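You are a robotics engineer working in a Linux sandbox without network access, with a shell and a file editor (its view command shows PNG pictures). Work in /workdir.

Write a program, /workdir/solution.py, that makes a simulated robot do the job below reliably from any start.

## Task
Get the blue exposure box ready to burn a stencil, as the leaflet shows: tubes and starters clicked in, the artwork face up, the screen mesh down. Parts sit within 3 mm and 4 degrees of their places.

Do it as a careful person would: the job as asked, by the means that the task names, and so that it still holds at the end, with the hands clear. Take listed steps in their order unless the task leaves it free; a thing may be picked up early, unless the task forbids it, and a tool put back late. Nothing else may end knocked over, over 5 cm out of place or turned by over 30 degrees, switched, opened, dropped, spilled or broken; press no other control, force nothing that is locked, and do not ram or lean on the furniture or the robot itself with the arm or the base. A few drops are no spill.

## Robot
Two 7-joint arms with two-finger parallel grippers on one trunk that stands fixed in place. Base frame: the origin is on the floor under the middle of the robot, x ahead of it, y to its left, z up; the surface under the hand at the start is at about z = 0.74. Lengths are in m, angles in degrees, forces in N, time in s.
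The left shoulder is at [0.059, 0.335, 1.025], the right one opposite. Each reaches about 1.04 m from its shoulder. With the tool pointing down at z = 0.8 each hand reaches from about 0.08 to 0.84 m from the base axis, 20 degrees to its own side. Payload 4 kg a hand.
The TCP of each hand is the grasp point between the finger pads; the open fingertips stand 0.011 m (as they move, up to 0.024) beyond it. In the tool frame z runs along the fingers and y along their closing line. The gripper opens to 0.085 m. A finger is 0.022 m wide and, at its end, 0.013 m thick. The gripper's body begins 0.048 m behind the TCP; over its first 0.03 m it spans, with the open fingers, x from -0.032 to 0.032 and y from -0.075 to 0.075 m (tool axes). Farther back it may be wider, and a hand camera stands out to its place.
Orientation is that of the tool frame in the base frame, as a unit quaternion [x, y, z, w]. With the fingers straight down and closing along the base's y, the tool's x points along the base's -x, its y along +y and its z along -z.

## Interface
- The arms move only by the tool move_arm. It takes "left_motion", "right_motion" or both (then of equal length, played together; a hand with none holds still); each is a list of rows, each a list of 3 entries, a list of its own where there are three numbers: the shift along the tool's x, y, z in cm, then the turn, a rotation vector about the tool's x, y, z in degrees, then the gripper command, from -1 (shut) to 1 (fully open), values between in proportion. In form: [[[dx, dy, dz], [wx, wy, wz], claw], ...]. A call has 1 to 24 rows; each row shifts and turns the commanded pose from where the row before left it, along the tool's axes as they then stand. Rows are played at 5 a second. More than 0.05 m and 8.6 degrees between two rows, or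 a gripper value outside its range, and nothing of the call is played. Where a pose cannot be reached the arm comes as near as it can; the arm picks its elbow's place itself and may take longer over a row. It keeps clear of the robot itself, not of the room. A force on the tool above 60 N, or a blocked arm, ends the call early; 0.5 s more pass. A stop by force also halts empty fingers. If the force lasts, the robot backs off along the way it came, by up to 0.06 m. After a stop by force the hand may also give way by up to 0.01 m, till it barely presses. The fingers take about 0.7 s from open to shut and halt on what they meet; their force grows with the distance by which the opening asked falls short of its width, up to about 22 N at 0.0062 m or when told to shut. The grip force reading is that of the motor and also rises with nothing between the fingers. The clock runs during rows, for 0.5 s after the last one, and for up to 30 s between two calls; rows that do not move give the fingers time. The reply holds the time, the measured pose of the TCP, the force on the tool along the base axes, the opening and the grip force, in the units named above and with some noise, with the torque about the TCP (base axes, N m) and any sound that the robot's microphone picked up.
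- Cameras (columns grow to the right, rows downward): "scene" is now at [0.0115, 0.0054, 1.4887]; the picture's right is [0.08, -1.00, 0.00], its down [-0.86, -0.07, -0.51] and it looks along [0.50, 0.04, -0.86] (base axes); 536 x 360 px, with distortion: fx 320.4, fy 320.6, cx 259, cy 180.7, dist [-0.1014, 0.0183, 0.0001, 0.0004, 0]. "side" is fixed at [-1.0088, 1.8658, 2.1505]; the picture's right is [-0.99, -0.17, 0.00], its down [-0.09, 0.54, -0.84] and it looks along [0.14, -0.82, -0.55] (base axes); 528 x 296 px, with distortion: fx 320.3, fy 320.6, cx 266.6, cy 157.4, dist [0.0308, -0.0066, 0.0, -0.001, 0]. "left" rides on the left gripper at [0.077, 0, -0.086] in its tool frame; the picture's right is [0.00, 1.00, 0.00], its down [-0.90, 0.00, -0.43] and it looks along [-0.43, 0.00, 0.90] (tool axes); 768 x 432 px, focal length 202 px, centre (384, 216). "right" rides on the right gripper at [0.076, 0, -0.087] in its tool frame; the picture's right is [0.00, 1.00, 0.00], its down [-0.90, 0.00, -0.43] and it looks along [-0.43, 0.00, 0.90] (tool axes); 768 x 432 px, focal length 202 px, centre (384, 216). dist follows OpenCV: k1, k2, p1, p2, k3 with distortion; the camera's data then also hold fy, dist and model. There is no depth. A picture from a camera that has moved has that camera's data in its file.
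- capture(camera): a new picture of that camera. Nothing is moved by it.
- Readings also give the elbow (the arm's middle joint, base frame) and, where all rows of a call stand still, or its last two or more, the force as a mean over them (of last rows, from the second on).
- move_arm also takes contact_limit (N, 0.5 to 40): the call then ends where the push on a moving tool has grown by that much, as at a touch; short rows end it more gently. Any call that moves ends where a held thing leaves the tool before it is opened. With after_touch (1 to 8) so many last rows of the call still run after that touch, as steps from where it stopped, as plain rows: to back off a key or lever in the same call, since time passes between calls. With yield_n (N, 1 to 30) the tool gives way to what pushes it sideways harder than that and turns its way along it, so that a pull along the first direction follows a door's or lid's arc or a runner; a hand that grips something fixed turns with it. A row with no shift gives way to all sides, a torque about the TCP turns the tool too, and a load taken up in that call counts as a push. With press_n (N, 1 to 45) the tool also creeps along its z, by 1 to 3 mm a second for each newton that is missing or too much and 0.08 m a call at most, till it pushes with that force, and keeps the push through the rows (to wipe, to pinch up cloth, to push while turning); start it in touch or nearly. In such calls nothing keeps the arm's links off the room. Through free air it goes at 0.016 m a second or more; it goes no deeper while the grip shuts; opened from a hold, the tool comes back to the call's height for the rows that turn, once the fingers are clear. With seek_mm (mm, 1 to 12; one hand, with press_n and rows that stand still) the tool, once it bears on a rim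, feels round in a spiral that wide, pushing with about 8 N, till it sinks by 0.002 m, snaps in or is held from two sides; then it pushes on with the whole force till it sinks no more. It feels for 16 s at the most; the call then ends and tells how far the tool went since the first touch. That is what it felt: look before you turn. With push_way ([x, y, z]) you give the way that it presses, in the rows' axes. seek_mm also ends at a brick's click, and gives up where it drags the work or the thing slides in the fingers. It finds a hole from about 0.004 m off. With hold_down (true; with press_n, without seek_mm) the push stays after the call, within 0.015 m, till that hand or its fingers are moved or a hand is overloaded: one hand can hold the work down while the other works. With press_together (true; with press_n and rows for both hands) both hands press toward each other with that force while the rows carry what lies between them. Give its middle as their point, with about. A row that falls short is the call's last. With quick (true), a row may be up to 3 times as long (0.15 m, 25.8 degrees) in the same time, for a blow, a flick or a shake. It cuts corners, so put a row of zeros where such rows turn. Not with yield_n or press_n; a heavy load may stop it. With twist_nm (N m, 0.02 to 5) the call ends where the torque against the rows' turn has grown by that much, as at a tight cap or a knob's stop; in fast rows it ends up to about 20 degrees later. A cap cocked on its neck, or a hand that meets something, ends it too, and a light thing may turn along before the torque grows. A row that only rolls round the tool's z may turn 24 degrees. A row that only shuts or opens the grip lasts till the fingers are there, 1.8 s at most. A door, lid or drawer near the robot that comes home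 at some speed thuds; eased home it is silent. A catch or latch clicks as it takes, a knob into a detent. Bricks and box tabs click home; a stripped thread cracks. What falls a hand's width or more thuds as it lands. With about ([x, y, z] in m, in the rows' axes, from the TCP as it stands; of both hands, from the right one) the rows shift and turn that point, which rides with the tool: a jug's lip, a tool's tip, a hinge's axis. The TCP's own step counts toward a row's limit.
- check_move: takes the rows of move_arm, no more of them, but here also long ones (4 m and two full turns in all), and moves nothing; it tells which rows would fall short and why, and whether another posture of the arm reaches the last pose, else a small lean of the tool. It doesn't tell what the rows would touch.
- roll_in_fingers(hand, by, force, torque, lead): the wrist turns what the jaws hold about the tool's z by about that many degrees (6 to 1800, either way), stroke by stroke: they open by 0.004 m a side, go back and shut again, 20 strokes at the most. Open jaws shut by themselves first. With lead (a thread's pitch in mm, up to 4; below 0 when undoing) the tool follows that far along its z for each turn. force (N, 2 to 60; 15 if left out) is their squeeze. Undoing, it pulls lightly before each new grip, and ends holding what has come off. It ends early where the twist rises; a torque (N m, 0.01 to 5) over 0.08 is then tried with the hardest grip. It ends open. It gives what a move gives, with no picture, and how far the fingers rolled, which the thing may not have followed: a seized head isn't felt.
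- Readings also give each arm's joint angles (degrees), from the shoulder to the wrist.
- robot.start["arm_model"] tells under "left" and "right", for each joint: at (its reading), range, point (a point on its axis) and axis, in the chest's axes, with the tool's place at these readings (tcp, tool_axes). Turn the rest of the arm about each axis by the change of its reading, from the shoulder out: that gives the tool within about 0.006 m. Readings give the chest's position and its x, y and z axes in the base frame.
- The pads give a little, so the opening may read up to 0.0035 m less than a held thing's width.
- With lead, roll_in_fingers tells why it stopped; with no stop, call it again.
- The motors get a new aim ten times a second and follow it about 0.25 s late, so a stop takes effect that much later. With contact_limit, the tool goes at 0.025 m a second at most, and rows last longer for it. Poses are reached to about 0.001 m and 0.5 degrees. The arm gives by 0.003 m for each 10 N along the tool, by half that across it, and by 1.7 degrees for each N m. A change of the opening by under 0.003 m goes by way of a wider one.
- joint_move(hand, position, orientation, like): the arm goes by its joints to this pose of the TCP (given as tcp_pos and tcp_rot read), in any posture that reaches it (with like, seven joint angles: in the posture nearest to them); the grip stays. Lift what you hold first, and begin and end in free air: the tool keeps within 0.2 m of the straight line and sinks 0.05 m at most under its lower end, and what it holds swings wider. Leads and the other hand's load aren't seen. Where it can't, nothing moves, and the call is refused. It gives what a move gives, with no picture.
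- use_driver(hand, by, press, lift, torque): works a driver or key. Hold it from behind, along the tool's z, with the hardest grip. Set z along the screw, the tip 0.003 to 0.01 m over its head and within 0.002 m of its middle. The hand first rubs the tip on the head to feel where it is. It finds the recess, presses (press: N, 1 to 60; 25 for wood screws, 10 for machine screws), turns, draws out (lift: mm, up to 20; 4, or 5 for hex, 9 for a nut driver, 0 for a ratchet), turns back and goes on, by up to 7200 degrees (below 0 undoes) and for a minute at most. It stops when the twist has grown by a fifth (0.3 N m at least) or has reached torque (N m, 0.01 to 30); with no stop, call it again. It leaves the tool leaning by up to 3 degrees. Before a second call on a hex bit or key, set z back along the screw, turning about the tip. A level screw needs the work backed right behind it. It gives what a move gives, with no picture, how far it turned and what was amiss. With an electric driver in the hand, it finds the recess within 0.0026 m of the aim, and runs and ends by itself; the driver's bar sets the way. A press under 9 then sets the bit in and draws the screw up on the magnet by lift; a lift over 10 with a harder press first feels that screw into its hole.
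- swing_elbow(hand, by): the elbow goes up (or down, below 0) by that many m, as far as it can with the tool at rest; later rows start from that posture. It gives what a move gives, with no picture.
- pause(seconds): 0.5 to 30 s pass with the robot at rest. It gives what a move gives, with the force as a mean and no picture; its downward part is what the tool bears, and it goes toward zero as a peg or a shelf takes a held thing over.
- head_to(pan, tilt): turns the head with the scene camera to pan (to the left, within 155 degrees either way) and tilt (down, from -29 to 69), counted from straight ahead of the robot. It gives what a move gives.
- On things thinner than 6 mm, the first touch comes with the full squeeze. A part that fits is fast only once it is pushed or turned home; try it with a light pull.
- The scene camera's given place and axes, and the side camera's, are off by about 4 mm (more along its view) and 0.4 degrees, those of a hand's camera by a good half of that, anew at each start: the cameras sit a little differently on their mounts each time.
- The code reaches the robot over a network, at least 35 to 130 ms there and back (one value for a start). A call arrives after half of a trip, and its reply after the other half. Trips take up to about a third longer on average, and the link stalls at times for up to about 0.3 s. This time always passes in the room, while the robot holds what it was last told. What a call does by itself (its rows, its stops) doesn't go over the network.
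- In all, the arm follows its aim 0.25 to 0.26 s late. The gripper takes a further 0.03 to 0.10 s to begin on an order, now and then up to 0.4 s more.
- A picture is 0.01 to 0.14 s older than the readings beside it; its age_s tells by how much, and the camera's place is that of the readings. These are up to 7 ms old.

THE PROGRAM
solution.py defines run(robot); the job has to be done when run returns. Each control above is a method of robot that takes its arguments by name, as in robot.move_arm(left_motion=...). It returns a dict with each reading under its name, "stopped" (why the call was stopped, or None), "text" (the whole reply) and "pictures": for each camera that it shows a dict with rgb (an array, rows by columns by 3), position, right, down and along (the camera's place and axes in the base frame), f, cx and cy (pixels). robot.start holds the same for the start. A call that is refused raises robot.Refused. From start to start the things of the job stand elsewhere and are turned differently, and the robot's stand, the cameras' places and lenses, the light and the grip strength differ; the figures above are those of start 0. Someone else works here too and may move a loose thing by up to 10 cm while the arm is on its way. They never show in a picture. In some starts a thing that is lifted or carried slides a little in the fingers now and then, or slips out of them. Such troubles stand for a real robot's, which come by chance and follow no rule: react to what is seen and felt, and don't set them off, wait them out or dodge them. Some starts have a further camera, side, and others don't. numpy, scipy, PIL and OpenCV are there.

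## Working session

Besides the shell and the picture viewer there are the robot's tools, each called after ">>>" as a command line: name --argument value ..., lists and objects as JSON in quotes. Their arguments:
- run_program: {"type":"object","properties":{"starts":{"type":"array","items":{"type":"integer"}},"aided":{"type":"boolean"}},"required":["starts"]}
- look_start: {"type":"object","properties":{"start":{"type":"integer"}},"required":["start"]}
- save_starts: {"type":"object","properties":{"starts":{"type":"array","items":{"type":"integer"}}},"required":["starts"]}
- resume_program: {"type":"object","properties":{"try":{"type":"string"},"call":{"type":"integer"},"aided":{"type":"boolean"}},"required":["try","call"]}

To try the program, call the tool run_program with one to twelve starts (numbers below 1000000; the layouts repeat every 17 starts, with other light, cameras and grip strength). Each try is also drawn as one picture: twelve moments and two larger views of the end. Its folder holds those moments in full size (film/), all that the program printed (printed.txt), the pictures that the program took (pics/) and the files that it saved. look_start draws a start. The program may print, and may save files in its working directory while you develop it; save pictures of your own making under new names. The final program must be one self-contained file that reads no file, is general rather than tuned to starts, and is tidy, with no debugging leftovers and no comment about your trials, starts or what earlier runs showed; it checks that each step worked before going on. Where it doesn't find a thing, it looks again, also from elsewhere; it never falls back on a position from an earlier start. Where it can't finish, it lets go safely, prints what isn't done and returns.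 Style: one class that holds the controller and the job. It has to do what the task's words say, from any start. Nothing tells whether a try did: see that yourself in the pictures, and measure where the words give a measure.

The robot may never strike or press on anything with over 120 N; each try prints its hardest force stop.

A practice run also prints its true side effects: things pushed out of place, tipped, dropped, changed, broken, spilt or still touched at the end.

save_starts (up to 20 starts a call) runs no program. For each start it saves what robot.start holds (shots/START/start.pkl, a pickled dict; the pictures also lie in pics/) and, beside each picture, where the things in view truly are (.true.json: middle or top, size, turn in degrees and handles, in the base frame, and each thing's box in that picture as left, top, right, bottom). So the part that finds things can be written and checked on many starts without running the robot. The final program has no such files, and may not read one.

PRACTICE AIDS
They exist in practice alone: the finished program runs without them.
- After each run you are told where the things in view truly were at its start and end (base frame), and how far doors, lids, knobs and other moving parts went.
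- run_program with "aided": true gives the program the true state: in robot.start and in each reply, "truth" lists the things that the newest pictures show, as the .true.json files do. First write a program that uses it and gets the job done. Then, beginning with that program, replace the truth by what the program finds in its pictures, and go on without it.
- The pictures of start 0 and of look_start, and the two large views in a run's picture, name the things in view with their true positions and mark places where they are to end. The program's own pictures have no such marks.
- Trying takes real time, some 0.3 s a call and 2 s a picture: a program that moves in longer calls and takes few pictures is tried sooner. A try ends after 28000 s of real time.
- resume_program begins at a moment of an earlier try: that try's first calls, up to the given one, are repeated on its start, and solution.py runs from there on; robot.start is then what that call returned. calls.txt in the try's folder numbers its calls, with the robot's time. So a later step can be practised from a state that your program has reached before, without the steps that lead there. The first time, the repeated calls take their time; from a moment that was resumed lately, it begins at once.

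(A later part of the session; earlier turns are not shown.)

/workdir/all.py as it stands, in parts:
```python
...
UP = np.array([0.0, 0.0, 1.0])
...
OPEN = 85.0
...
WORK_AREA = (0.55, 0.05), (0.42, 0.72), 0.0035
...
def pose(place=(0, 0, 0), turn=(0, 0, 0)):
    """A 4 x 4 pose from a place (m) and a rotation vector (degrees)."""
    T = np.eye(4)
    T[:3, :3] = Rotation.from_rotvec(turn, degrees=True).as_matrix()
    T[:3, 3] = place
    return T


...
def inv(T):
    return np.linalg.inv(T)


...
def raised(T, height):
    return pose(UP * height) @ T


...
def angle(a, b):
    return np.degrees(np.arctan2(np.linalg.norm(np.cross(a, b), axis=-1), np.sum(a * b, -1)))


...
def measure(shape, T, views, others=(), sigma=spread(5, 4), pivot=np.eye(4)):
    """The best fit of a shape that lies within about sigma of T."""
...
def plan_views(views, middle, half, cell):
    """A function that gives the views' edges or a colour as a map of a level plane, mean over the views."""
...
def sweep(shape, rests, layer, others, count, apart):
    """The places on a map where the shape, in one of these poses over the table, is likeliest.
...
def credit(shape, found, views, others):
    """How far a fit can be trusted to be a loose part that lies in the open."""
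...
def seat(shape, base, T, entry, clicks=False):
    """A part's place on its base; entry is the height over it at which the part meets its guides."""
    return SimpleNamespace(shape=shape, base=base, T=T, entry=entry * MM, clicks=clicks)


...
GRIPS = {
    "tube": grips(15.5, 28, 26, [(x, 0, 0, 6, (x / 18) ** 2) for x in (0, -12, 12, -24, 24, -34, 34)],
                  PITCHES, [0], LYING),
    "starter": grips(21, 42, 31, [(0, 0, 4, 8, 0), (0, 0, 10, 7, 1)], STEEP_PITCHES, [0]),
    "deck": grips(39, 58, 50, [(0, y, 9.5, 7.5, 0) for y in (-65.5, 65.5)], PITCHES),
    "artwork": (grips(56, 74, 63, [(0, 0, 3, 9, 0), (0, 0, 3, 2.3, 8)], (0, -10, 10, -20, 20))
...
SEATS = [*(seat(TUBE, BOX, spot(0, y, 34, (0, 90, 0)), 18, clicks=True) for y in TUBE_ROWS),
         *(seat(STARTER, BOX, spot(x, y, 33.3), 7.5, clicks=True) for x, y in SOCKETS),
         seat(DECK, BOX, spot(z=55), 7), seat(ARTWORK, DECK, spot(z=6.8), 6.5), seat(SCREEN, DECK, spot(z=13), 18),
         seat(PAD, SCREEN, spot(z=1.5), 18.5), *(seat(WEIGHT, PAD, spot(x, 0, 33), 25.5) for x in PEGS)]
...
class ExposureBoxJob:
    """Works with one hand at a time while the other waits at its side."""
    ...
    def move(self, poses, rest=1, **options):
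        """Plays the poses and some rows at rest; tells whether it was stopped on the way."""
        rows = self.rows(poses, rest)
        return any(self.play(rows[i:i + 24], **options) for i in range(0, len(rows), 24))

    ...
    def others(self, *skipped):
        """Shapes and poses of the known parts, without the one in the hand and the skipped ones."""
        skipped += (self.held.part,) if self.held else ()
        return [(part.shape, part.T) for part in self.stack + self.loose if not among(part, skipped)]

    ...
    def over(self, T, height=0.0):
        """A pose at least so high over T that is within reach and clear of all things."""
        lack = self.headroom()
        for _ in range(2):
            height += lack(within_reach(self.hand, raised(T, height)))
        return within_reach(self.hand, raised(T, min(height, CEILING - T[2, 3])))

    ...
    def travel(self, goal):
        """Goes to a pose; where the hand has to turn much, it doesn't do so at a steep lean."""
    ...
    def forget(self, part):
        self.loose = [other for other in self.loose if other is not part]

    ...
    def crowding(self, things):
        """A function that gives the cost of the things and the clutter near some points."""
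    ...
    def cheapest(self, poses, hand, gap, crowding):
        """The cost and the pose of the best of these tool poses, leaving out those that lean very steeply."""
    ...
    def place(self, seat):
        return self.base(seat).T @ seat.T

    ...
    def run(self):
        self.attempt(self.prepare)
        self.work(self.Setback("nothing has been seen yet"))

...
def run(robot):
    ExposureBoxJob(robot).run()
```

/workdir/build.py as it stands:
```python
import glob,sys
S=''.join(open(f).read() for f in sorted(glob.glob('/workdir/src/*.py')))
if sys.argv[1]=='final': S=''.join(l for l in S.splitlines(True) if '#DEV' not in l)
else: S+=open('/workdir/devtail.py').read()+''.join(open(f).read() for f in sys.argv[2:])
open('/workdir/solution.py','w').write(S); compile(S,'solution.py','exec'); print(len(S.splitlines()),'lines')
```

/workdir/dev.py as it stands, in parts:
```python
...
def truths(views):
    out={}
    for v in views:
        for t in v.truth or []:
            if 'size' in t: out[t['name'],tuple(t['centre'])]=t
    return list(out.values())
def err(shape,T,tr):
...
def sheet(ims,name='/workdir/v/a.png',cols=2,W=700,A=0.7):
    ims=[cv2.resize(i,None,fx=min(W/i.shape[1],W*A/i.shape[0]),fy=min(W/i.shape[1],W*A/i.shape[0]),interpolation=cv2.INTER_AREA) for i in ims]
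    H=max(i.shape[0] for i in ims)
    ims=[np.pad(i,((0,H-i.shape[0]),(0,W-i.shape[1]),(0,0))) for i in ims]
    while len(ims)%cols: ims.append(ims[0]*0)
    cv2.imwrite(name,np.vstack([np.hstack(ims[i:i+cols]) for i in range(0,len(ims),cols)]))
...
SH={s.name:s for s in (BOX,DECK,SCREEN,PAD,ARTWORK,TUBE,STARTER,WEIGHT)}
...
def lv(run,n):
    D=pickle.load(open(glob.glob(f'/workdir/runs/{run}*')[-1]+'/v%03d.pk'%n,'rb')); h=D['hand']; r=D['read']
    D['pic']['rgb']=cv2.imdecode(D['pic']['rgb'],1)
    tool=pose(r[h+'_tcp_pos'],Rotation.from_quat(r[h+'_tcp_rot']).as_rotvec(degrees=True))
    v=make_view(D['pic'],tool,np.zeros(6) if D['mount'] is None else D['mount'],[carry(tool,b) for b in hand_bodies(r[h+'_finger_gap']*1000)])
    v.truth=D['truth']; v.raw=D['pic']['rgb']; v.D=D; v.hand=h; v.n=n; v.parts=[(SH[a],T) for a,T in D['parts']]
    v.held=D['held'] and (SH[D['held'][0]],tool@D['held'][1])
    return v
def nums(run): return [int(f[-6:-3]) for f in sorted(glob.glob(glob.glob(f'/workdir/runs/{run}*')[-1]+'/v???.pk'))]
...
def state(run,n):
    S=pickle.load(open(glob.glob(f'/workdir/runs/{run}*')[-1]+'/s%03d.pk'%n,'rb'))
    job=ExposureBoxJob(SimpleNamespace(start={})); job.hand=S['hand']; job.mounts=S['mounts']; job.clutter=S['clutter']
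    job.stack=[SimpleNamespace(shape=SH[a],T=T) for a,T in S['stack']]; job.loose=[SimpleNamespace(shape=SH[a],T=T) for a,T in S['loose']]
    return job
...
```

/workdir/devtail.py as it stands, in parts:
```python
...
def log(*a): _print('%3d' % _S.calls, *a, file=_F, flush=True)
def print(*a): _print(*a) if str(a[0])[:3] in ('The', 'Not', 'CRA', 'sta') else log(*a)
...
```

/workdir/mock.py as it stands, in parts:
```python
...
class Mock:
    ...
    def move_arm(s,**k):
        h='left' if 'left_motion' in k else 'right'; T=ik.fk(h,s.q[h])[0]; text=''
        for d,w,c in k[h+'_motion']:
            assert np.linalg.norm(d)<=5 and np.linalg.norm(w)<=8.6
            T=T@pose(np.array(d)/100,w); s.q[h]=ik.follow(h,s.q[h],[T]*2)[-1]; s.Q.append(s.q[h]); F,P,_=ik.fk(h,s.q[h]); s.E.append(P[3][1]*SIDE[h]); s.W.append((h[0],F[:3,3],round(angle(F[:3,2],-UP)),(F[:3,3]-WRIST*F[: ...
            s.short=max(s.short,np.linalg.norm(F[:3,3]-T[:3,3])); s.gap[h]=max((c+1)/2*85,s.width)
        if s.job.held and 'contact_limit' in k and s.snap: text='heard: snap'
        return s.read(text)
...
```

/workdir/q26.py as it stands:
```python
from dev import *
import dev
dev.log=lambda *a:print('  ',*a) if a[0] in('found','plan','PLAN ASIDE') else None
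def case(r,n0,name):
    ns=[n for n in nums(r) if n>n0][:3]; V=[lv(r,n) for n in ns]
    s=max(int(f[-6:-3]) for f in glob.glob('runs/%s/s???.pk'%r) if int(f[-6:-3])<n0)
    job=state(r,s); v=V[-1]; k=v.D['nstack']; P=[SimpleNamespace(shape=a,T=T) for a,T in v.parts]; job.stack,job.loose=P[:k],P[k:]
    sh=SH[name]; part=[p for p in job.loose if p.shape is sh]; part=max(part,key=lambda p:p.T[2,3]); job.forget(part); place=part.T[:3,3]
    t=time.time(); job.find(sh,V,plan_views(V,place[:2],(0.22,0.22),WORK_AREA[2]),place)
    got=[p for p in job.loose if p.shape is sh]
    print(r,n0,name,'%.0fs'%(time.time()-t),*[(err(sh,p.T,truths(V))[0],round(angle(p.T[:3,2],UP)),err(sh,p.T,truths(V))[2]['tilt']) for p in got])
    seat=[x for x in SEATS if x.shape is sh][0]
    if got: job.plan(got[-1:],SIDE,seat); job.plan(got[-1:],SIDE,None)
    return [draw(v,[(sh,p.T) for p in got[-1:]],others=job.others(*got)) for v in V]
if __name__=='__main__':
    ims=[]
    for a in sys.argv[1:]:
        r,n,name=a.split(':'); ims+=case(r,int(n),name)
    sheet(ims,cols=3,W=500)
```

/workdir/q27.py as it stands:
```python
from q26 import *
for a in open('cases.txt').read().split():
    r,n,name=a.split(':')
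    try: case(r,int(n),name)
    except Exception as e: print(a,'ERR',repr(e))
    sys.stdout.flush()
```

>>> run_program --starts '[123,124,125,127,128,129]' --aided true

```text
start 123: the program ran to its end; ended at 629 s after 335 calls; force stops 0; side effects: none; picture: runs/038_start123/film.png
truly, at the start (base frame, m): exposure box middle [0.591, 0.051, 0.771], turned 58.0 degrees; window deck middle [0.631, 0.376, 0.773], turned -165.0 degrees; artwork plate middle [0.463, 0.352, 0.761], turned -89.0 degrees; coated screen middle [0.663, -0.28, 0.768], turned -90.0 degrees; pressure pad middle [0.531, -0.276, 0.775], turned 92.0 degrees; ring weight middle [0.386, 0.48, 0.756], turned 114.0 degrees; ring weight middle [0.614, 0.534, 0.75], turned -18.0 degrees; lamp tube middle [0.365, -0.145, 0.748], turned -87.0 degrees; lamp tube middle [0.547, -0.102, 0.748], turned 180.0 degrees; lamp starter middle [0.616, -0.409, 0.766], turned 54.0 degrees; lamp starter middle [0.398, -0.268, 0.766], turned 161.0 degrees; lamp board middle [0.566, -0.28, 0.75], turned -90.0 degrees; deck board middle [0.563, 0.353, 0.749], turned -89.0 degrees
truly, at the end (base frame, m): exposure box middle [0.591, 0.051, 0.771], turned 58.0 degrees; window deck middle [0.591, 0.052, 0.81], turned -122.0 degrees; artwork plate middle [0.591, 0.053, 0.805], turned -122.0 degrees; coated screen middle [0.59, 0.053, 0.818], turned -121.0 degrees; pressure pad middle [0.59, 0.052, 0.837], turned 58.0 degrees; ring weight middle [0.386, 0.48, 0.756], turned 114.0 degrees; ring weight middle [0.614, 0.534, 0.75], turned -18.0 degrees; lamp tube middle [0.365, -0.145, 0.748], turned -87.0 degrees; lamp tube middle [0.555, -0.083, 0.748], turned 138.0 degrees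; lamp starter middle [0.616, -0.409, 0.766], turned 54.0 degrees; lamp starter middle [0.398, -0.268, 0.766], turned 161.0 degrees; deck board middle [0.563, 0.353, 0.749], turned -89.0 degrees; green t-shirt middle [0.598, 0.688, 0.766]; leaflet middle [0.911, 0.072, 0.873], turned -84.0 degrees; lamp board middle [0.566, -0.28, 0.75], turned -90.0 degrees
starters skipped; layers 4

start 124: the program ran to its end; ended at 703 s after 383 calls; force stops 0; side effects: none; picture: runs/038_start124/film.png
truly, at the start (base frame, m): exposure box middle [0.46, 0.06, 0.771], turned -101.0 degrees; window deck middle [0.461, 0.357, 0.773], turned -89.0 degrees; artwork plate middle [0.333, 0.355, 0.761], turned -90.0 degrees; coated screen middle [0.474, -0.413, 0.76], turned -132.0 degrees; pressure pad middle [0.399, -0.219, 0.775], turned -87.0 degrees; ring weight middle [0.264, 0.381, 0.758], turned -17.0 degrees; ring weight middle [0.408, 0.518, 0.75], turned 139.0 degrees; lamp tube middle [0.303, -0.159, 0.758], turned 82.0 degrees; lamp tube middle [0.517, -0.091, 0.748], turned 172.0 degrees; lamp starter middle [0.296, -0.315, 0.766], turned 2.0 degrees; lamp starter middle [0.278, -0.442, 0.758], turned 173.0 degrees; deck board middle [0.433, 0.354, 0.749], turned -90.0 degrees; lamp board middle [0.436, -0.257, 0.75], turned -87.0 degrees; leaflet middle [0.77, 0.067, 0.873], turned -93.0 degrees
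truly, at the end (base frame, m): exposure box middle [0.46, 0.06, 0.771], turned -101.0 degrees; window deck middle [0.46, 0.06, 0.81], turned 79.0 degrees; artwork plate middle [0.46, 0.06, 0.805], turned -101.0 degrees; coated screen middle [0.459, 0.06, 0.818], turned -101.0 degrees; pressure pad middle [0.459, 0.062, 0.837], turned -101.0 degrees; ring weight middle [0.264, 0.381, 0.758], turned -17.0 degrees; ring weight middle [0.408, 0.518, 0.75], turned 139.0 degrees; lamp tube middle [0.303, -0.159, 0.758], turned 82.0 degrees; lamp tube middle [0.517, -0.091, 0.748], turned 172.0 degrees; lamp starter middle [0.296, -0.315, 0.766], turned 2.0 degrees; lamp starter middle [0.278, -0.442, 0.758], turned 173.0 degrees; lamp board middle [0.436, -0.257, 0.75], turned -87.0 degrees; deck board middle [0.433, 0.354, 0.749], turned -90.0 degrees; green t-shirt middle [0.448, 0.687, 0.766]; leaflet middle [0.77, 0.067, 0.873], turned -93.0 degrees
starters skipped; layers 4

start 125: the program ran to its end; ended at 708 s after 389 calls; force stops 0; side effects: none; picture: runs/038_start125/film.png
truly, at the start (base frame, m): exposure box middle [0.534, 0.028, 0.771], turned 121.0 degrees; window deck middle [0.543, 0.409, 0.773], turned 70.0 degrees; artwork plate middle [0.369, 0.371, 0.761], turned -91.0 degrees; coated screen middle [0.583, -0.304, 0.767], turned 80.0 degrees; pressure pad middle [0.438, -0.219, 0.775], turned -89.0 degrees; ring weight middle [0.339, 0.108, 0.75], turned -82.0 degrees; ring weight middle [0.361, 0.179, 0.75], turned 72.0 degrees; lamp tube middle [0.336, -0.378, 0.756], turned -149.0 degrees; lamp tube middle [0.437, -0.377, 0.756], turned 99.0 degrees; lamp starter middle [0.578, -0.172, 0.766], turned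 5.0 degrees; lamp starter middle [0.633, -0.174, 0.766], turned -19.0 degrees; lamp board middle [0.474, -0.258, 0.75], turned -89.0 degrees; deck board middle [0.469, 0.369, 0.749], turned -91.0 degrees; leaflet middle [0.786, 0.022, 0.873], turned -91.0 degrees
truly, at the end (base frame, m): exposure box middle [0.534, 0.028, 0.771], turned 121.0 degrees; window deck middle [0.534, 0.028, 0.81], turned -59.0 degrees; artwork plate middle [0.533, 0.027, 0.805], turned -59.0 degrees; coated screen middle [0.534, 0.027, 0.818], turned -59.0 degrees; pressure pad middle [0.414, -0.09, 0.766], turned -69.0 degrees; ring weight middle [0.339, 0.108, 0.75], turned -82.0 degrees; ring weight middle [0.361, 0.179, 0.75], turned 72.0 degrees; lamp tube middle [0.336, -0.378, 0.756], turned -149.0 degrees; lamp tube middle [0.437, -0.377, 0.756], turned 99.0 degrees; lamp starter middle [0.578, -0.172, 0.766], turned 5.0 degrees; lamp starter middle [0.633, -0.174, 0.766], turned -19.0 degrees; deck board middle [0.469, 0.369, 0.749], turned -91.0 degrees; green t-shirt middle [0.498, 0.688, 0.766]; leaflet middle [0.786, 0.022, 0.873], turned -91.0 degrees; lamp board middle [0.474, -0.258, 0.75], turned -89.0 degrees
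starters skipped; layers 3

start 127: the program ran to its end; ended at 657 s after 335 calls; force stops 0; side effects: none; picture: runs/038_start127/film.png
truly, at the start (base frame, m): exposure box middle [0.573, 0.107, 0.771], turned -19.0 degrees; window deck middle [0.666, 0.497, 0.768], turned -20.0 degrees; artwork plate middle [0.423, 0.434, 0.761], turned -91.0 degrees; coated screen middle [0.667, -0.258, 0.768], turned 76.0 degrees; pressure pad middle [0.477, -0.17, 0.775], turned -90.0 degrees; ring weight middle [0.346, 0.343, 0.756], turned -111.0 degrees; ring weight middle [0.434, 0.612, 0.75], turned -25.0 degrees; lamp tube middle [0.373, -0.384, 0.748], turned 175.0 degrees; lamp tube middle [0.584, -0.057, 0.748], turned 179.0 degrees; lamp starter middle [0.557, -0.209, 0.766], turned -78.0 degrees; lamp starter middle [0.546, -0.337, 0.766], turned 109.0 degrees; lamp board middle [0.512, -0.21, 0.75], turned -90.0 degrees; deck board middle [0.523, 0.433, 0.749], turned -91.0 degrees; leaflet middle [0.858, 0.119, 0.873], turned -96.0 degrees
truly, at the end (base frame, m): exposure box middle [0.573, 0.107, 0.771], turned -19.0 degrees; window deck middle [0.573, 0.108, 0.81], turned -19.0 degrees; artwork plate middle [0.574, 0.108, 0.805], turned 161.0 degrees; coated screen middle [0.573, 0.108, 0.818], turned 161.0 degrees; pressure pad middle [0.574, 0.107, 0.837], turned -19.0 degrees; ring weight middle [0.346, 0.343, 0.756], turned -111.0 degrees; ring weight middle [0.434, 0.612, 0.75], turned -25.0 degrees; lamp tube middle [0.373, -0.384, 0.748], turned 175.0 degrees; lamp tube middle [0.584, -0.064, 0.748], turned -180.0 degrees; lamp starter middle [0.557, -0.209, 0.766], turned -78.0 degrees; lamp starter middle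 [0.546, -0.337, 0.766], turned 109.0 degrees; leaflet middle [0.858, 0.119, 0.873], turned -96.0 degrees; lamp board middle [0.512, -0.21, 0.75], turned -90.0 degrees; deck board middle [0.523, 0.433, 0.749], turned -91.0 degrees
starters skipped; layers 4

start 128: the program ran to its end; ended at 929 s after 513 calls; force stops 0; side effects: none; picture: runs/038_start128/film.png
truly, at the start (base frame, m): exposure box middle [0.506, 0.077, 0.771], turned 82.0 degrees; window deck middle [0.68, 0.44, 0.769], turned 3.0 degrees; artwork plate middle [0.462, 0.36, 0.761], turned -90.0 degrees; coated screen middle [0.708, -0.272, 0.768], turned -152.0 degrees; pressure pad middle [0.527, -0.22, 0.775], turned -90.0 degrees; ring weight middle [0.465, 0.542, 0.75], turned 148.0 degrees; ring weight middle [0.714, 0.155, 0.75], turned -14.0 degrees; lamp tube middle [0.524, -0.093, 0.748], turned -168.0 degrees; lamp tube middle [0.521, -0.426, 0.753], turned 99.0 degrees; lamp starter middle [0.447, -0.469, 0.758], turned -43.0 degrees; lamp starter middle [0.38, -0.12, 0.758], turned -98.0 degrees; deck board middle [0.562, 0.36, 0.749], turned -90.0 degrees; lamp board middle [0.562, -0.26, 0.75], turned -90.0 degrees; leaflet middle [0.871, 0.08, 0.873], turned -90.0 degrees
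truly, at the end (base frame, m): exposure box middle [0.506, 0.077, 0.771], turned 82.0 degrees; window deck middle [0.505, 0.078, 0.81], turned -98.0 degrees; artwork plate middle [0.505, 0.077, 0.805], turned -98.0 degrees; coated screen middle [0.504, 0.077, 0.818], turned -98.0 degrees; pressure pad middle [0.505, 0.077, 0.837], turned 82.0 degrees; ring weight middle [0.465, 0.542, 0.75], turned 148.0 degrees; ring weight middle [0.714, 0.155, 0.75], turned -14.0 degrees; lamp tube middle [0.453, -0.051, 0.748], turned -174.0 degrees; lamp tube middle [0.521, -0.426, 0.753], turned 99.0 degrees; lamp starter middle [0.447, -0.469, 0.758], turned -43.0 degrees; lamp starter middle [0.38, -0.12, 0.758], turned -98.0 degrees; deck board middle [0.562, 0.36, 0.749], turned -90.0 degrees; leaflet middle [0.871, 0.08, 0.873], turned -90.0 degrees; lamp board middle [0.562, -0.26, 0.75], turned -90.0 degrees
starters skipped; layers 4

start 129: the program ran to its end; ended at 613 s after 336 calls; force stops 0; side effects: none; picture: runs/038_start129/film.png
truly, at the start (base frame, m): exposure box middle [0.507, 0.025, 0.771], turned 146.0 degrees; window deck middle [0.57, 0.386, 0.771], turned -12.0 degrees; artwork plate middle [0.357, 0.358, 0.761], turned -92.0 degrees; coated screen middle [0.634, -0.312, 0.767], turned -151.0 degrees; pressure pad middle [0.427, -0.22, 0.775], turned -90.0 degrees; ring weight middle [0.456, 0.54, 0.75], turned 38.0 degrees; ring weight middle [0.318, 0.112, 0.75], turned -102.0 degrees; lamp tube middle [0.309, -0.22, 0.76], turned -90.0 degrees; lamp tube middle [0.599, -0.183, 0.756], turned 174.0 degrees; lamp starter middle [0.45, -0.339, 0.766], turned -66.0 degrees; lamp starter middle [0.39, -0.487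, 0.758], turned 26.0 degrees; deck board middle [0.457, 0.354, 0.749], turned -92.0 degrees; lamp board middle [0.462, -0.26, 0.75], turned -90.0 degrees; leaflet middle [0.809, 0.025, 0.873], turned -90.0 degrees
truly, at the end (base frame, m): exposure box middle [0.507, 0.025, 0.771], turned 146.0 degrees; window deck middle [0.507, 0.025, 0.81], turned -34.0 degrees; artwork plate middle [0.507, 0.025, 0.805], turned -34.0 degrees; coated screen middle [0.544, -0.115, 0.812], turned 167.0 degrees; pressure pad middle [0.427, -0.22, 0.775], turned -90.0 degrees; ring weight middle [0.456, 0.54, 0.75], turned 38.0 degrees; ring weight middle [0.318, 0.112, 0.75], turned -102.0 degrees; lamp tube middle [0.309, -0.22, 0.76], turned -90.0 degrees; lamp tube middle [0.599, -0.183, 0.756], turned 174.0 degrees; lamp starter middle [0.45, -0.339, 0.766], turned -66.0 degrees; lamp starter middle [0.39, -0.487, 0.758], turned 26.0 degrees; deck board middle [0.457, 0.354, 0.749], turned -92.0 degrees; green t-shirt middle [0.498, 0.688, 0.766]; leaflet middle [0.809, 0.025, 0.873], turned -90.0 degrees; lamp board middle [0.462, -0.26, 0.75], turned -90.0 degrees
starters skipped; layers 2
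```

```bash
cd /workdir; for s in 123 124 125 127 128 129; do echo "== $s"; awk '/DROPPED/{f=1} f' runs/038_start$s/log.txt | grep -E "DROPPED|SETBACK|found (deck|screen|pad)|plan|PLAN|ASIDE|CHECK|REFUSED|OBST" | grep -v artwork | cut -c1-110 | awk '{k=$2$3; if(!(k==p)) print; p=k}'; done; wc -l o1.txt
```

```text
== 123
 94 DROPPED deck 0.138
 97 SETBACK the deck slipped out of the fingers
108 found deck 0.80 [0.61 0.17 0.8 ] up 0.93 e(-1.1 0.0 0.5)
108 plan deck left 8.6 [0.   0.07 0.02] gc 0.0 tilt 21 roll 54
140 CHECK deck 0.7 mm 0.0 deg [ 0.6  0.4 -0.1] [0.6 0.4] False
179 plan screen right 5.9 [ 0.   -0.05  0.03] gc 0.0 tilt 0 roll 85
197 DROPPED screen 0.156
200 SETBACK the screen slipped out of the fingers
210 found screen 0.86 [ 0.66 -0.06  0.79] up 0.74 e(0.4 -1.2 0.4)
210 plan screen right 15.5 [ 0.   -0.05  0.03] gc 0.4 tilt 43 roll 15
265 CHECK screen 0.8 mm 0.1 deg [-0.8 -0.  -0. ] [-0.2  0.4] False
265 plan pad right 0.6 [0.   0.   0.05] gc 0.0 tilt 0 roll -95
282 DROPPED pad 0.151
285 SETBACK the pad slipped out of the fingers
298 found pad 0.74 [ 0.58 -0.11  0.77] up 0.81 e(1.4 -1.4 0.1)
298 plan pad right 6.5 [-0.   -0.    0.06] gc 0.4 tilt 28 roll 3
335 CHECK pad 1.0 mm 0.3 deg [ 0.5 -0.8 -0.4] [-0.   0.1] False
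== 124
106 DROPPED deck 0.155
109 SETBACK the deck slipped out of the fingers
122 found deck 0.74 [0.48 0.2  0.79] up 0.94 e(-0.8 -0.2 0.2)
122 plan deck left 7.7 [ 0.   -0.07  0.02] gc 0.0 tilt 21 roll -36
159 CHECK deck 1.0 mm 0.1 deg [-0.2 -0.8  0.7] [-0.2 -0.8] False
192 plan screen right 6.1 [ 0.   -0.05  0.03] gc 0.0 tilt 6 roll 62
210 DROPPED screen 0.138
213 SETBACK the screen slipped out of the fingers
225 found screen 0.83 [ 0.46 -0.07  0.81] up 0.74 e(0.8 -1.1 -0.4)
225 plan screen left 12.4 [-0.01 -0.05  0.03] gc 1.4 tilt 19 roll -50
288 CHECK screen 1.3 mm 0.0 deg [-0.6 -0.1 -0.1] [-0.9 -0.9] False
288 plan pad right 0.7 [0.   0.   0.05] gc 0.0 tilt 1 roll 75
306 DROPPED pad 0.148
309 SETBACK the pad slipped out of the fingers
318 found pad 0.60 [ 0.42 -0.07  0.79] up 0.67 e(0.9 -1.0 0.4)
318 plan pad right 9.6 [ 0.   -0.    0.06] gc 0.4 tilt 37 roll 23
383 CHECK pad 1.8 mm 0.0 deg [0.3 1.5 0.9] [-0.3  1. ] False
== 125
 96 DROPPED deck 0.149
 99 SETBACK the deck slipped out of the fingers
111 found deck 0.79 [0.55 0.16 0.79] up 0.78 e(0.2 -0.7 -0.2)
111 plan deck left 10.8 [0.   0.07 0.02] gc 0.0 tilt 39 roll 23
150 CHECK deck 0.6 mm 0.0 deg [-0.4 -0.1 -0.4] [-0.4 -0.1] False
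185 plan screen right 5.9 [ 0.   -0.05  0.03] gc 0.0 tilt 5 roll 76
203 DROPPED screen 0.163
206 SETBACK the screen slipped out of the fingers
216 found screen 0.86 [ 0.58 -0.21  0.77] up 0.93 e(1.0 -0.3 -0.0)
216 plan screen right 10.6 [ 0.   -0.05  0.03] gc 0.0 tilt 22 roll -19
259 CHECK screen 0.5 mm 0.3 deg [ 0.2 -0.3 -0.2] [-0.3 -0.4] False
259 plan pad right 0.4 [0.   0.   0.05] gc 0.0 tilt 1 roll 74
279 DROPPED pad 0.164
282 SETBACK the pad slipped out of the fingers
389 SETBACK no pad was found
== 127
 99 DROPPED deck 0.148
102 SETBACK the deck slipped out of the fingers
112 found deck 0.83 [0.62 0.24 0.78] up 0.92 e(1.0 0.1 -0.3)
112 plan deck left 7.9 [0.   0.07 0.02] gc 0.0 tilt 22 roll 1
151 CHECK deck 0.4 mm 0.1 deg [ 0.2 -0.1 -0.3] [ 0.2 -0.1] False
185 plan screen right 6.0 [ 0.   -0.05  0.03] gc 0.0 tilt 1 roll 71
205 DROPPED screen 0.135
208 SETBACK the screen slipped out of the fingers
219 found screen 0.83 [ 0.66 -0.04  0.79] up 0.81 e(-0.0 0.3 -0.2)
219 plan screen right 12.2 [0.   0.05 0.03] gc 0.0 tilt 36 roll -27
261 CHECK screen 0.4 mm 0.1 deg [-0.3  0.2 -0.2] [-0.1  0.1] False
261 plan pad right 1.9 [0.   0.   0.05] gc 0.0 tilt 2 roll 48
275 DROPPED pad 0.141
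278 SETBACK the pad slipped out of the fingers
288 found pad 0.67 [ 0.52 -0.02  0.78] up 0.89 e(0.4 1.3 -0.3)
288 plan pad left 3.1 [-0.    0.    0.06] gc 0.4 tilt 16 roll -46
335 CHECK pad 1.4 mm 0.3 deg [ 1.  -0.6 -0.9] [0.4 0. ] False
== 128
 99 DROPPED deck 0.164
102 SETBACK the deck slipped out of the fingers
113 found deck 0.82 [0.56 0.21 0.79] up 0.94 e(-0.3 -0.8 0.4)
113 plan deck left 7.7 [0.   0.07 0.02] gc 0.0 tilt 20 roll -46
171 CHECK deck 0.9 mm 0.0 deg [0.2 0.9 0.2] [0.2 0.9] False
213 plan screen right 6.2 [ 0.   -0.05  0.03] gc 0.0 tilt 0 roll 27
232 DROPPED screen 0.139
235 SETBACK the screen slipped out of the fingers
246 found screen 0.89 [ 0.6  -0.04  0.79] up 0.72 e(0.2 -1.4 0.3)
246 plan screen right 18.9 [-0.02  0.05  0.03] gc 2.4 tilt 47 roll 32
303 CHECK screen 0.8 mm 0.0 deg [-0.3 -0.1 -0.2] [-0.1  0.7] False
303 plan pad right 0.9 [0.   0.   0.05] gc 0.0 tilt 0 roll 77
318 DROPPED pad 0.141
321 SETBACK the pad slipped out of the fingers
400 found pad 0.57 [ 0.59 -0.07  0.78] up -0.01 e(0.1 -1.2 0.0)
400 PLAN ASIDE pad right 46.1 [-0.    0.01  0.05] gc 10.1 tilt 46 roll -67
416 plan pad left 1.0 [0.   0.   0.05] gc 0.0 tilt 0 roll -72
416 ASIDE [ 0.6  -0.09  0.75] up 1.0 12 tilt 45
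428 plan pad left 1.3 [0.   0.   0.05] gc 0.0 tilt 0 roll -72
473 CHECK pad 2.9 mm 2.2 deg [-1.9 -0.   0.1] [-2.9  0.1] False
473 plan pad left 3.3 [0.   0.   0.05] gc 0.0 tilt 2 roll -48
513 CHECK pad 1.1 mm 0.2 deg [ 0.9  0.1 -0.6] [-0.   0.2] False
== 129
 97 DROPPED deck 0.152
100 SETBACK the deck slipped out of the fingers
111 found deck 0.72 [0.54 0.16 0.78] up 0.90 e(0.3 -0.3 0.1)
111 plan deck left 8.4 [0.   0.07 0.02] gc 0.0 tilt 26 roll -12
126  OBSTACLE [ 0.25  0.03 -0.07] [-0.6, 2.8, 5.7] [-0.36 -0.83  0.43]
127 plan deck left 12.2 [ 0.   -0.07  0.02] gc 0.0 tilt 26 roll 1
164 CHECK deck 0.8 mm 0.1 deg [ 0.7  0.1 -0.2] [0.7 0.1] False
200 plan screen right 6.2 [ 0.   -0.05  0.03] gc 0.0 tilt 11 roll 31
218 DROPPED screen 0.133
221 SETBACK the screen slipped out of the fingers
267 found pad 0.87 [ 0.43 -0.22  0.75] up 1.00 e(1.4 0.5 0.2)
336 SETBACK no screen was found
152 o1.txt
```

```bash
cd /workdir && cat > q25.py <<'EOF'
from dev import *
ims=[]
for r,n0,name in (('038_start125',282,'pressure pad'),('038_start129',221,'coated screen'),('038_start128',321,'pressure pad')):
    for n in [n for n in nums(r) if n>n0][:3]:
        v=lv(r,n); ims.append(v.raw[:,100:668,::-1].copy())
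    print(r,[{k:x for k,x in t.items() if k!='box'} for t in v.truth if t['name']==name])
sheet(ims,cols=3,W=500,A=0.77)
EOF
python q25.py; grep -v "^   " o1.txt | cut -c1-170
```

```text
038_start125 [{'name': 'pressure pad', 'centre': [0.414, -0.09, 0.766], 'size': [0.133, 0.083, 0.055], 'yaw': -69.0, 'tilt': 143, 'foot_top_z': [0.715, 0.817]}]
038_start129 [{'name': 'coated screen', 'centre': [0.544, -0.115, 0.812], 'size': [0.18, 0.13, 0.02], 'yaw': 167.0, 'tilt': 71, 'foot_top_z': [0.74, 0.883]}]
038_start128 [{'name': 'pressure pad', 'centre': [0.611, -0.084, 0.781], 'size': [0.133, 0.083, 0.055], 'yaw': -139.0, 'tilt': 90, 'foot_top_z': [0.74, 0.823]}]
024_start69 130 tube 37s (array([ 0.46,  0.21, -0.79]), 90, 16)
024_start69 630 weight 49s (array([-0.19, -0.87,  1.21]), 20, 21) (array([-0.41, -0.36,  0.63]), 1, 0)
024_start69 711 weight 50s (array([-1.12,  0.01,  0.46]), 90, 90)
024_start70 180 starter 25s (array([-0.19,  1.29, -0.55]), 1, 0)
024_start71 107 tube 41s (array([ 0.62,  0.01, -1.16]), 91, 3) (array([ 1.56, -0.32, -0.06]), 106, 82)
024_start71 193 tube 101s (array([ 2.28, -0.5 , -1.57]), 91, 119)
024_start71 387 artwork 17s (array([ 0.18, -0.71,  0.92]), 0, 0)
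024_start71 659 weight 109s (array([-0.13, -0.8 , -0.05]), 40, 41)
024_start72 98 tube 68s (array([ 0.67, -1.45, -3.42]), 90, 84) (array([ 1.15, -0.32, -1.46]), 89, 171)
024_start73 103 tube 35s (array([ 0.63, -2.27, -0.8 ]), 85, 63) (array([-1.03, -1.42, -0.15]), 89, 171)
024_start73 302 starter 21s (array([-0.74, -0.59,  1.72]), 87, 90)
024_start73 586 artwork 19s (array([36.59, -3.98, 19.39]), 68, 180)
024_start74 94 tube 37s (array([-0.81,  1.56,  0.74]), 91, 9) (array([-0.48,  0.45,  0.48]), 78, 28)
024_start74 165 tube 44s (array([ 0.07,  0.55, -0.61]), 93, 66)
024_start74 420 starter 26s (array([0.08, 0.31, 0.62]), 90, 90)
027_start76 135 tube 73s (array([-0.04,  0.15, -0.11]), 89, 117) (array([ 0.59, -1.01, -1.09]), 91, 81)
027_start76 246 starter 19s (array([ 0.43, -0.52, -0.38]), 3, 0) (array([-0.22, -0.51,  0.55]), 86, 90)
027_start76 312 starter 18s (array([ 0.25, -0.99,  0.02]), 87, 90)
027_start77 134 tube 44s (array([ 0.71,  0.23, -0.17]), 103, 145)
027_start77 212 starter 19s (array([ 0.68,  0.36, -0.5 ]), 3, 0) (array([0.61, 0.62, 1.  ]), 79, 90)
027_start77 332 starter 21s (array([0.64, 0.35, 0.58]), 88, 90)
027_start78 122 tube 57s (array([-0.44,  0.22, -0.65]), 91, 117) (array([-0.02,  0.58, -0.73]), 91, 164)
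027_start78 206 tube 32s (array([-0.16,  0.84,  1.38]), 56, 121)
027_start78 325 starter 31s (array([ 0.09, -0.64,  2.43]), 96, 90)
027_start78 505 starter 35s (array([ 0.27,  0.37, -0.19]), 89, 90)
027_start79 135 tube 46s
027_start80 209 tube 38s
029_start86 173 starter 17s (array([-1.06, -1.46, -0.59]), 2, 0) (array([ 0.28, -1.56,  0.44]), 88, 90)
029_start86 237 starter 28s (array([ 0.43, -1.12, -0.92]), 89, 90)
029_start87 180 starter 17s (array([-1.18, -0.8 , -0.34]), 0, 0) (array([-0.38,  0.37, -0.88]), 89, 90)
029_start87 374 starter 15s (array([-0.44, -1.72, -0.05]), 88, 90)
029_start88 182 starter 17s (array([ 0.12, -0.09, -0.96]), 0, 0) (array([ 0.1 , -0.43,  1.07]), 1, 0)
029_start88 257 starter 20s (array([-0.23, -0.24, -0.11]), 88, 90)
029_start89 178 starter 15s (array([-2.02, -0.3 , -0.75]), 1, 0) (array([-1.31, -1.  , -0.81]), 1, 0)
029_start89 247 starter 14s (array([-0.82, -0.51,  1.85]), 62, 65)
029_start90 184 starter 15s (array([-0.97, -0.4 , -1.33]), 1, 0) (array([-1.11, -0.36,  0.19]), 89, 90)
029_start90 275 starter 14s (array([-0.  ,  0.26,  0.68]), 86, 90)
029_start91 167 starter 15s (array([-1.3 ,  1.32, -0.84]), 0, 0) (array([-1.52,  1.1 ,  0.67]), 92, 90)
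032_start100 104 starter 16s (array([-1.49, -0.51,  0.  ]), 2, 0) (array([-0.74,  0.21,  1.13]), 1, 0)
032_start100 172 starter 14s (array([-0.96, -0.61,  0.31]), 1, 0)
032_start101 105 starter 16s (array([0.19, 0.52, 0.39]), 2, 0) (array([-0.84, -0.26, -1.68]), 87, 90)
032_start101 419 starter 15s (array([ 1.07, -0.07,  1.15]), 0, 180)
032_start102 105 starter 16s (array([-0.17,  2.03,  1.8 ]), 3, 0) (array([0.8 , 0.85, 3.07]), 18, 20)
032_start102 199 starter 17s (array([ 0.27, -0.81, -0.01]), 91, 90)
032_start103 111 starter 15s (array([-1.29, -2.08, -0.65]), 2, 0) (array([-0.3 , -1.61,  1.09]), 2, 0)
032_start103 189 starter 17s (array([-0.32, -1.44,  0.78]), 1, 0)
032_start98 92 starter 16s (array([-0.06,  0.5 ,  1.03]), 3, 0) (array([ 1.71, -0.98, -0.89]), 92, 90)
032_start98 165 starter 17s (array([-0.6 , -0.92, -1.02]), 87, 90)
```

View /workdir/v/a.png

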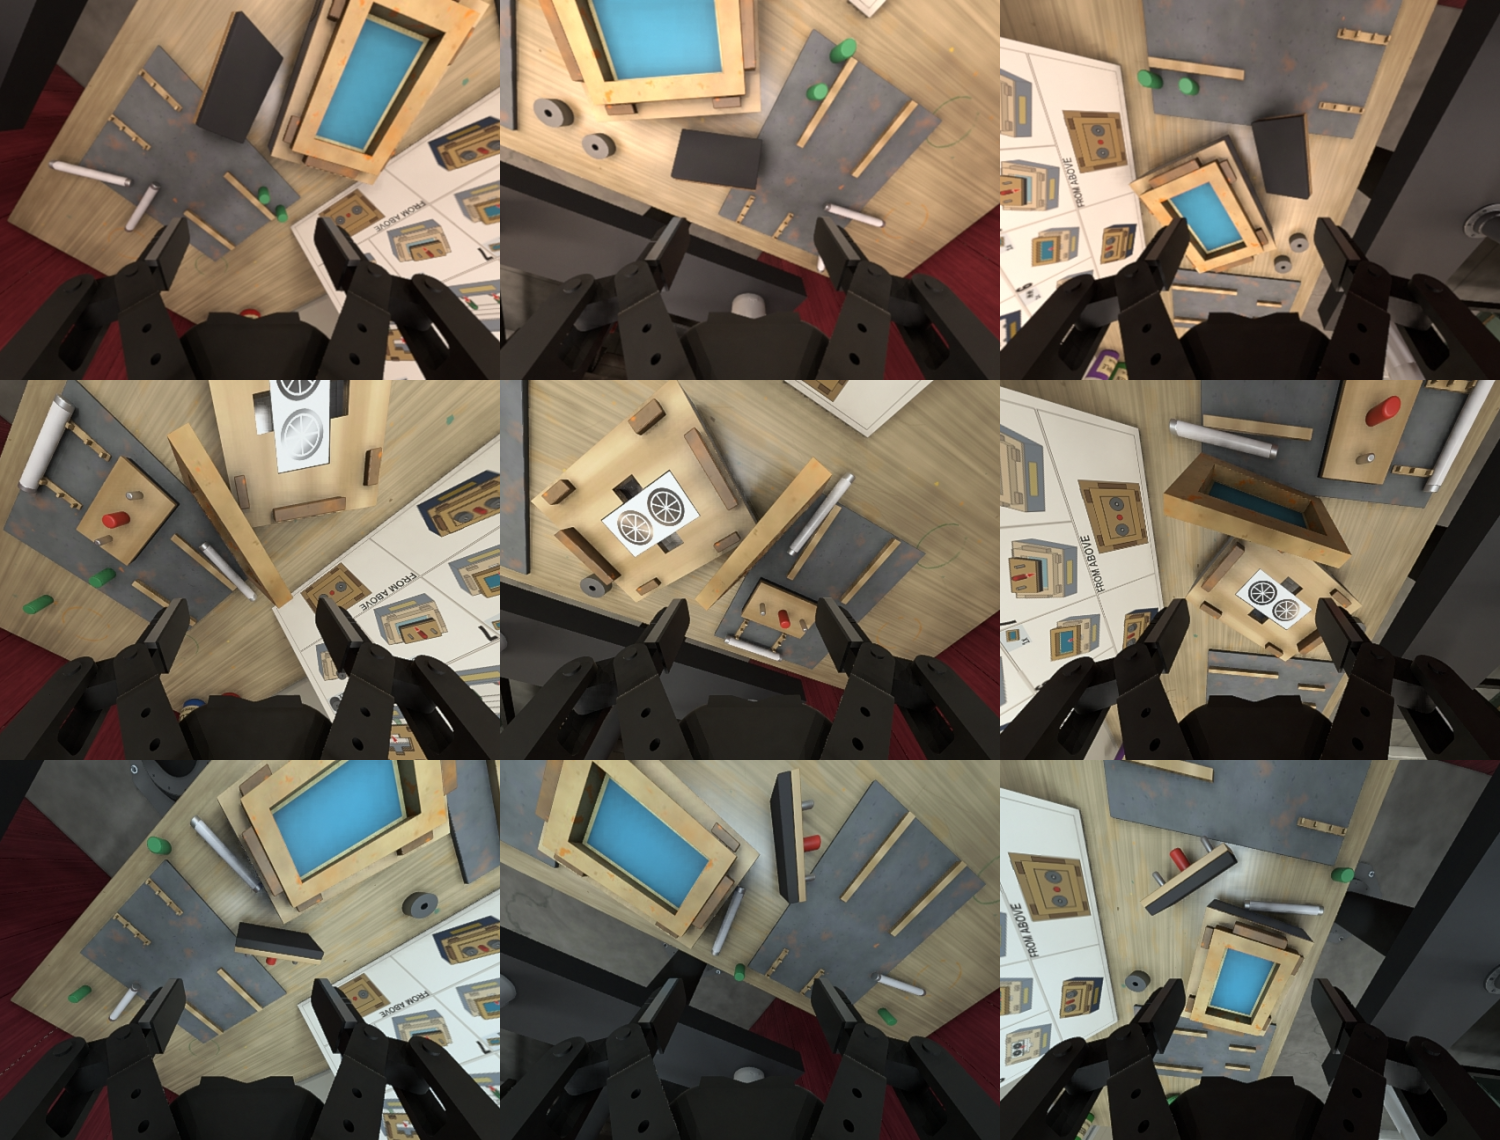

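```bash
cd /workdir && cat > q28.py <<'EOF'
from dev import *
def case(r,n0,name):
    ns=[n for n in nums(r) if n>n0][:3]; V=[lv(r,n) for n in ns]
    s=max(int(f[-6:-3]) for f in glob.glob('runs/%s/s???.pk'%r) if int(f[-6:-3])<n0)
    job=state(r,s); v=V[-1]; k=v.D['nstack']; P=[SimpleNamespace(shape=a,T=T) for a,T in v.parts]; job.stack,job.loose=P[:k],P[k:]
    sh=SH[name]; part=[p for p in job.loose if p.shape is sh]; part=max(part,key=lambda p:p.T[2,3]); job.forget(part); place=part.T[:3,3]
    tb=plan_views(V,place[:2],(0.22,0.22),WORK_AREA[2]); O=job.others()
    for g,rests in enumerate(sh.tumbled):
      for fl in (0,0.009):
        out=[]
        for T in sweep(sh,[raised(T,fl) for T in rests],tb,O,4,True):
            f=measure(sh,T,V,O); out.append('%.0f>%.0f t%.0f s%.2f c%.2f'%(np.linalg.norm(err(sh,T,truths(V))[0]),np.linalg.norm(err(sh,f.T,truths(V))[0]),angle(f.T[:3,2],UP),f.score,credit(sh,f,V,O)))
        print(name,g,fl,*out,sep=' | ')
case('038_start129',221,'screen'); case('038_start128',321,'pad')
EOF
timeout 500 python q28.py; tail -n +51 <(grep -v "^   " o1.txt) | cut -c1-150; grep -A2 "027_start80" o1.txt; grep -E "found tube" runs/027_start80/log.txt | head
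```

```text
screen | 0 | 0 | 124>126 t26 s0.10 c0.00 | 62>59 t23 s0.09 c0.09 | 37>37 t20 s0.06 c0.06 | 88>92 t19 s0.09 c0.09
screen | 0 | 0.009 | 119>125 t26 s0.10 c0.10 | 111>110 t28 s0.09 c0.09 | 33>33 t26 s0.08 c0.08 | 122>120 t19 s0.08 c0.08
screen | 1 | 0 | 119>118 t42 s0.13 c0.13 | 84>88 t33 s0.08 c0.08 | 137>135 t25 s0.09 c0.09 | 96>96 t32 s0.11 c0.00
screen | 1 | 0.009 | 119>116 t45 s0.14 c0.14 | 86>92 t42 s0.10 c0.10 | 114>117 t33 s0.08 c0.08 | 61>63 t39 s0.08 c0.08
screen | 2 | 0 | 37>36 t65 s0.08 c0.08 | 160>156 t56 s0.18 c0.18 | 63>69 t66 s0.07 c0.00 | 181>184 t56 s0.17 c0.17
screen | 2 | 0.009 | 34>34 t54 s0.07 c0.07 | 156>156 t56 s0.18 c0.18 | 61>64 t64 s0.10 c0.10 | 139>142 t57 s0.16 c0.16
screen | 3 | 0 | 10>1 t71 s0.36 c0.36 | 29>23 t71 s0.26 c0.26 | 44>37 t74 s0.20 c0.20 | 66>68 t69 s0.08 c0.08
screen | 3 | 0.009 | 7>1 t71 s0.36 c0.36 | 28>23 t71 s0.26 c0.26 | 43>30 t71 s0.21 c0.21 | 60>62 t65 s0.09 c0.09
screen | 4 | 0 | 35>31 t97 s0.08 c0.08 | 20>21 t90 s0.15 c0.15 | 90>87 t92 s0.06 c0.06 | 36>29 t90 s0.11 c0.11
screen | 4 | 0.009 | 25>34 t100 s0.21 c0.00 | 7>5 t88 s0.10 c0.10 | 86>84 t87 s0.06 c0.06 | 57>56 t100 s0.14 c0.00
pad | 0 | 0 | 143>148 t28 s0.05 c0.00 | 115>121 t24 s0.06 c0.06 | 10>15 t17 s0.12 c0.12 | 174>166 t27 s0.07 c0.07
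pad | 0 | 0.009 | 139>142 t30 s0.05 c0.05 | 10>11 t22 s0.08 c0.08 | 23>23 t21 s0.08 c0.08 | 279>282 t24 s0.04 c0.00
pad | 1 | 0 | 187>191 t34 s0.02 c0.02 | 143>142 t31 s0.05 c0.05 | 10>15 t49 s0.14 c0.14 | 171>167 t30 s0.07 c0.07
pad | 1 | 0.009 | 185>188 t27 s0.02 c0.00 | 140>143 t32 s0.05 c0.05 | 134>138 t37 s0.06 c0.00 | 57>55 t35 s0.02 c0.00
pad | 2 | 0 | 11>10 t55 s0.10 c0.10 | 24>33 t47 s0.11 c0.00 | 187>184 t45 s0.02 c0.00 | 179>184 t55 s0.02 c0.02
pad | 2 | 0.009 | 19>15 t50 s0.14 c0.14 | 27>26 t54 s0.09 c0.09 | 178>179 t55 s0.02 c0.02 | 117>117 t55 s0.04 c0.04
pad | 3 | 0 | 10>4 t77 s0.22 c0.22 | 276>270 t76 s0.21 c0.21 | 294>286 t76 s0.22 c0.22 | 69>75 t71 s0.03 c0.00
pad | 3 | 0.009 | 17>4 t77 s0.23 c0.23 | 270>265 t76 s0.19 c0.19 | 287>286 t76 s0.21 c0.21 | 34>19 t77 s0.05 c0.05
pad | 4 | 0 | 2>2 t90 s0.42 c0.42 | 144>141 t86 s0.12 c0.00 | 125>129 t88 s0.12 c0.12 | 25>26 t91 s0.03 c0.03
pad | 4 | 0.009 | 10>2 t90 s0.42 c0.42 | 28>29 t91 s0.03 c0.03 | 167>170 t89 s0.09 c0.09 | 37>31 t90 s0.05 c0.05
033_start101 124 starter 16s (array([ 0.61, -0.12, -0.56]), 1, 0)
027_start80 209 tube 38s
   found starter 0.76 [ 0.46 -0.03  0.75] up 0.04 
029_start86 173 starter 17s (array([-1.06, -1.46, -0.59]), 2, 0) (array([ 0.28, -1.56,  0.44]), 88, 90)
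 88 found tube 0.56 [ 0.26 -0.27  0.76] up -0.01 e(-0.8 -0.0 -1.9)
 88 found tube 0.43 [ 0.31 -0.49  0.75] up -0.14 e(5.9 1.7 1.5)
122 found tube 0.54 [ 0.26 -0.27  0.76] up 0.00 e(-0.6 0.1 -1.6)
122 found tube 0.43 [ 0.31 -0.49  0.75] up -0.12 e(5.3 0.9 0.6)
155 found tube 0.57 [ 0.26 -0.27  0.76] up -0.00 e(0.1 -0.1 -1.1)
155 found tube 0.39 [ 0.31 -0.49  0.75] up -0.11 e(4.5 1.2 0.9)
255 found tube 0.46 [ 0.38 -0.15  0.74] up 0.02 e(-1.4 -1.0 -4.5)
289 found tube 0.49 [ 0.38 -0.15  0.74] up 0.01 e(0.1 -0.3 -2.6)
320 found tube 0.49 [ 0.38 -0.15  0.74] up 0.01 e(0.2 -0.5 -2.8)
363 found tube 0.55 [ 0.38 -0.16  0.75] up 0.01 e(1.3 0.1 -1.2)
```

```bash
cd /workdir && pkill -f q27.py; cat > drop4.py <<'EOF'

# practice only: let deck and screen go beyond the box, and take them up by the odd grips
TRIES = 6
SEATS[:] = SEATS[4:] + SEATS[:4]
_D = SimpleNamespace(todo={'deck', 'screen'}, odd=False, rng=None)
_insert, _plan, _take, _install = ExposureBoxJob.insert, ExposureBoxJob.plan, ExposureBoxJob.take, ExposureBoxJob.advance
def insert(self, seat):
    if _D.rng is None: _D.rng = np.random.default_rng(int(np.sum(self.robot.start['left_joint angles']) * 10) % 100000)
    if seat.shape.name in _D.todo:
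        _D.todo.remove(seat.shape.name)
        T = self.cheapest(self.place(seat) @ seat.shape.twins @ inv(self.held.T), self.hand, 40, self.crowding(self.others()))[1]
        b, r = np.radians(_D.rng.uniform(-80, 80)), _D.rng.uniform(0.105, 0.145)
        self.travel(self.over(pose([r * np.cos(b), r * np.sin(b), 0]) @ T))
        wide = min(1.0, 2 * (self.held.grip.width + 14) / OPEN - 1)
        self.robot.move_arm(**{self.hand + '_motion': [[[0, 0, 0], [0, 0, 0], wide]] * 4 + [[[0, 0, -2], [0, 0, 0], wide]] * 2})
        self.reading = self.robot.pause(seconds=0.5)
        log('DROPPED', seat.shape.name, '%.0f %.3f' % (np.degrees(b), r)); _D.odd = True
        self.move([], rest=5)
    _insert(self, seat)
def plan(self, parts, hands, seat, limit=100.0):
    name = parts[0].shape.name
    if _D.odd and not self.held:
        if seat: return None
        keep_, GRIPS[name] = GRIPS[name], []
        try: p = _plan(self, parts, hands, seat, limit)
        finally: GRIPS[name] = keep_
        if not p: _D.odd = False; log('NO ODD GRIP')
        return p
    return _plan(self, parts, hands, seat, limit)
def take(self, plan, views):
    got = _take(self, plan, views)
    if got: _D.odd = False
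    return got
class Enough(Exception): pass
def advance(self, setback):
    if len(self.stack) > 3 or _S.calls > 560 or "was found" in str(setback): raise Enough()
    _install(self, setback)
ExposureBoxJob.insert, ExposureBoxJob.plan, ExposureBoxJob.take, ExposureBoxJob.advance = insert, plan, take, advance
def DEVMAIN(job):
    try: job.run()
    except Enough: print('starters skipped; layers', len(job.stack) - 1, 'of 3')
EOF
python build.py dev drop4.py
```

```text
1839 lines
```

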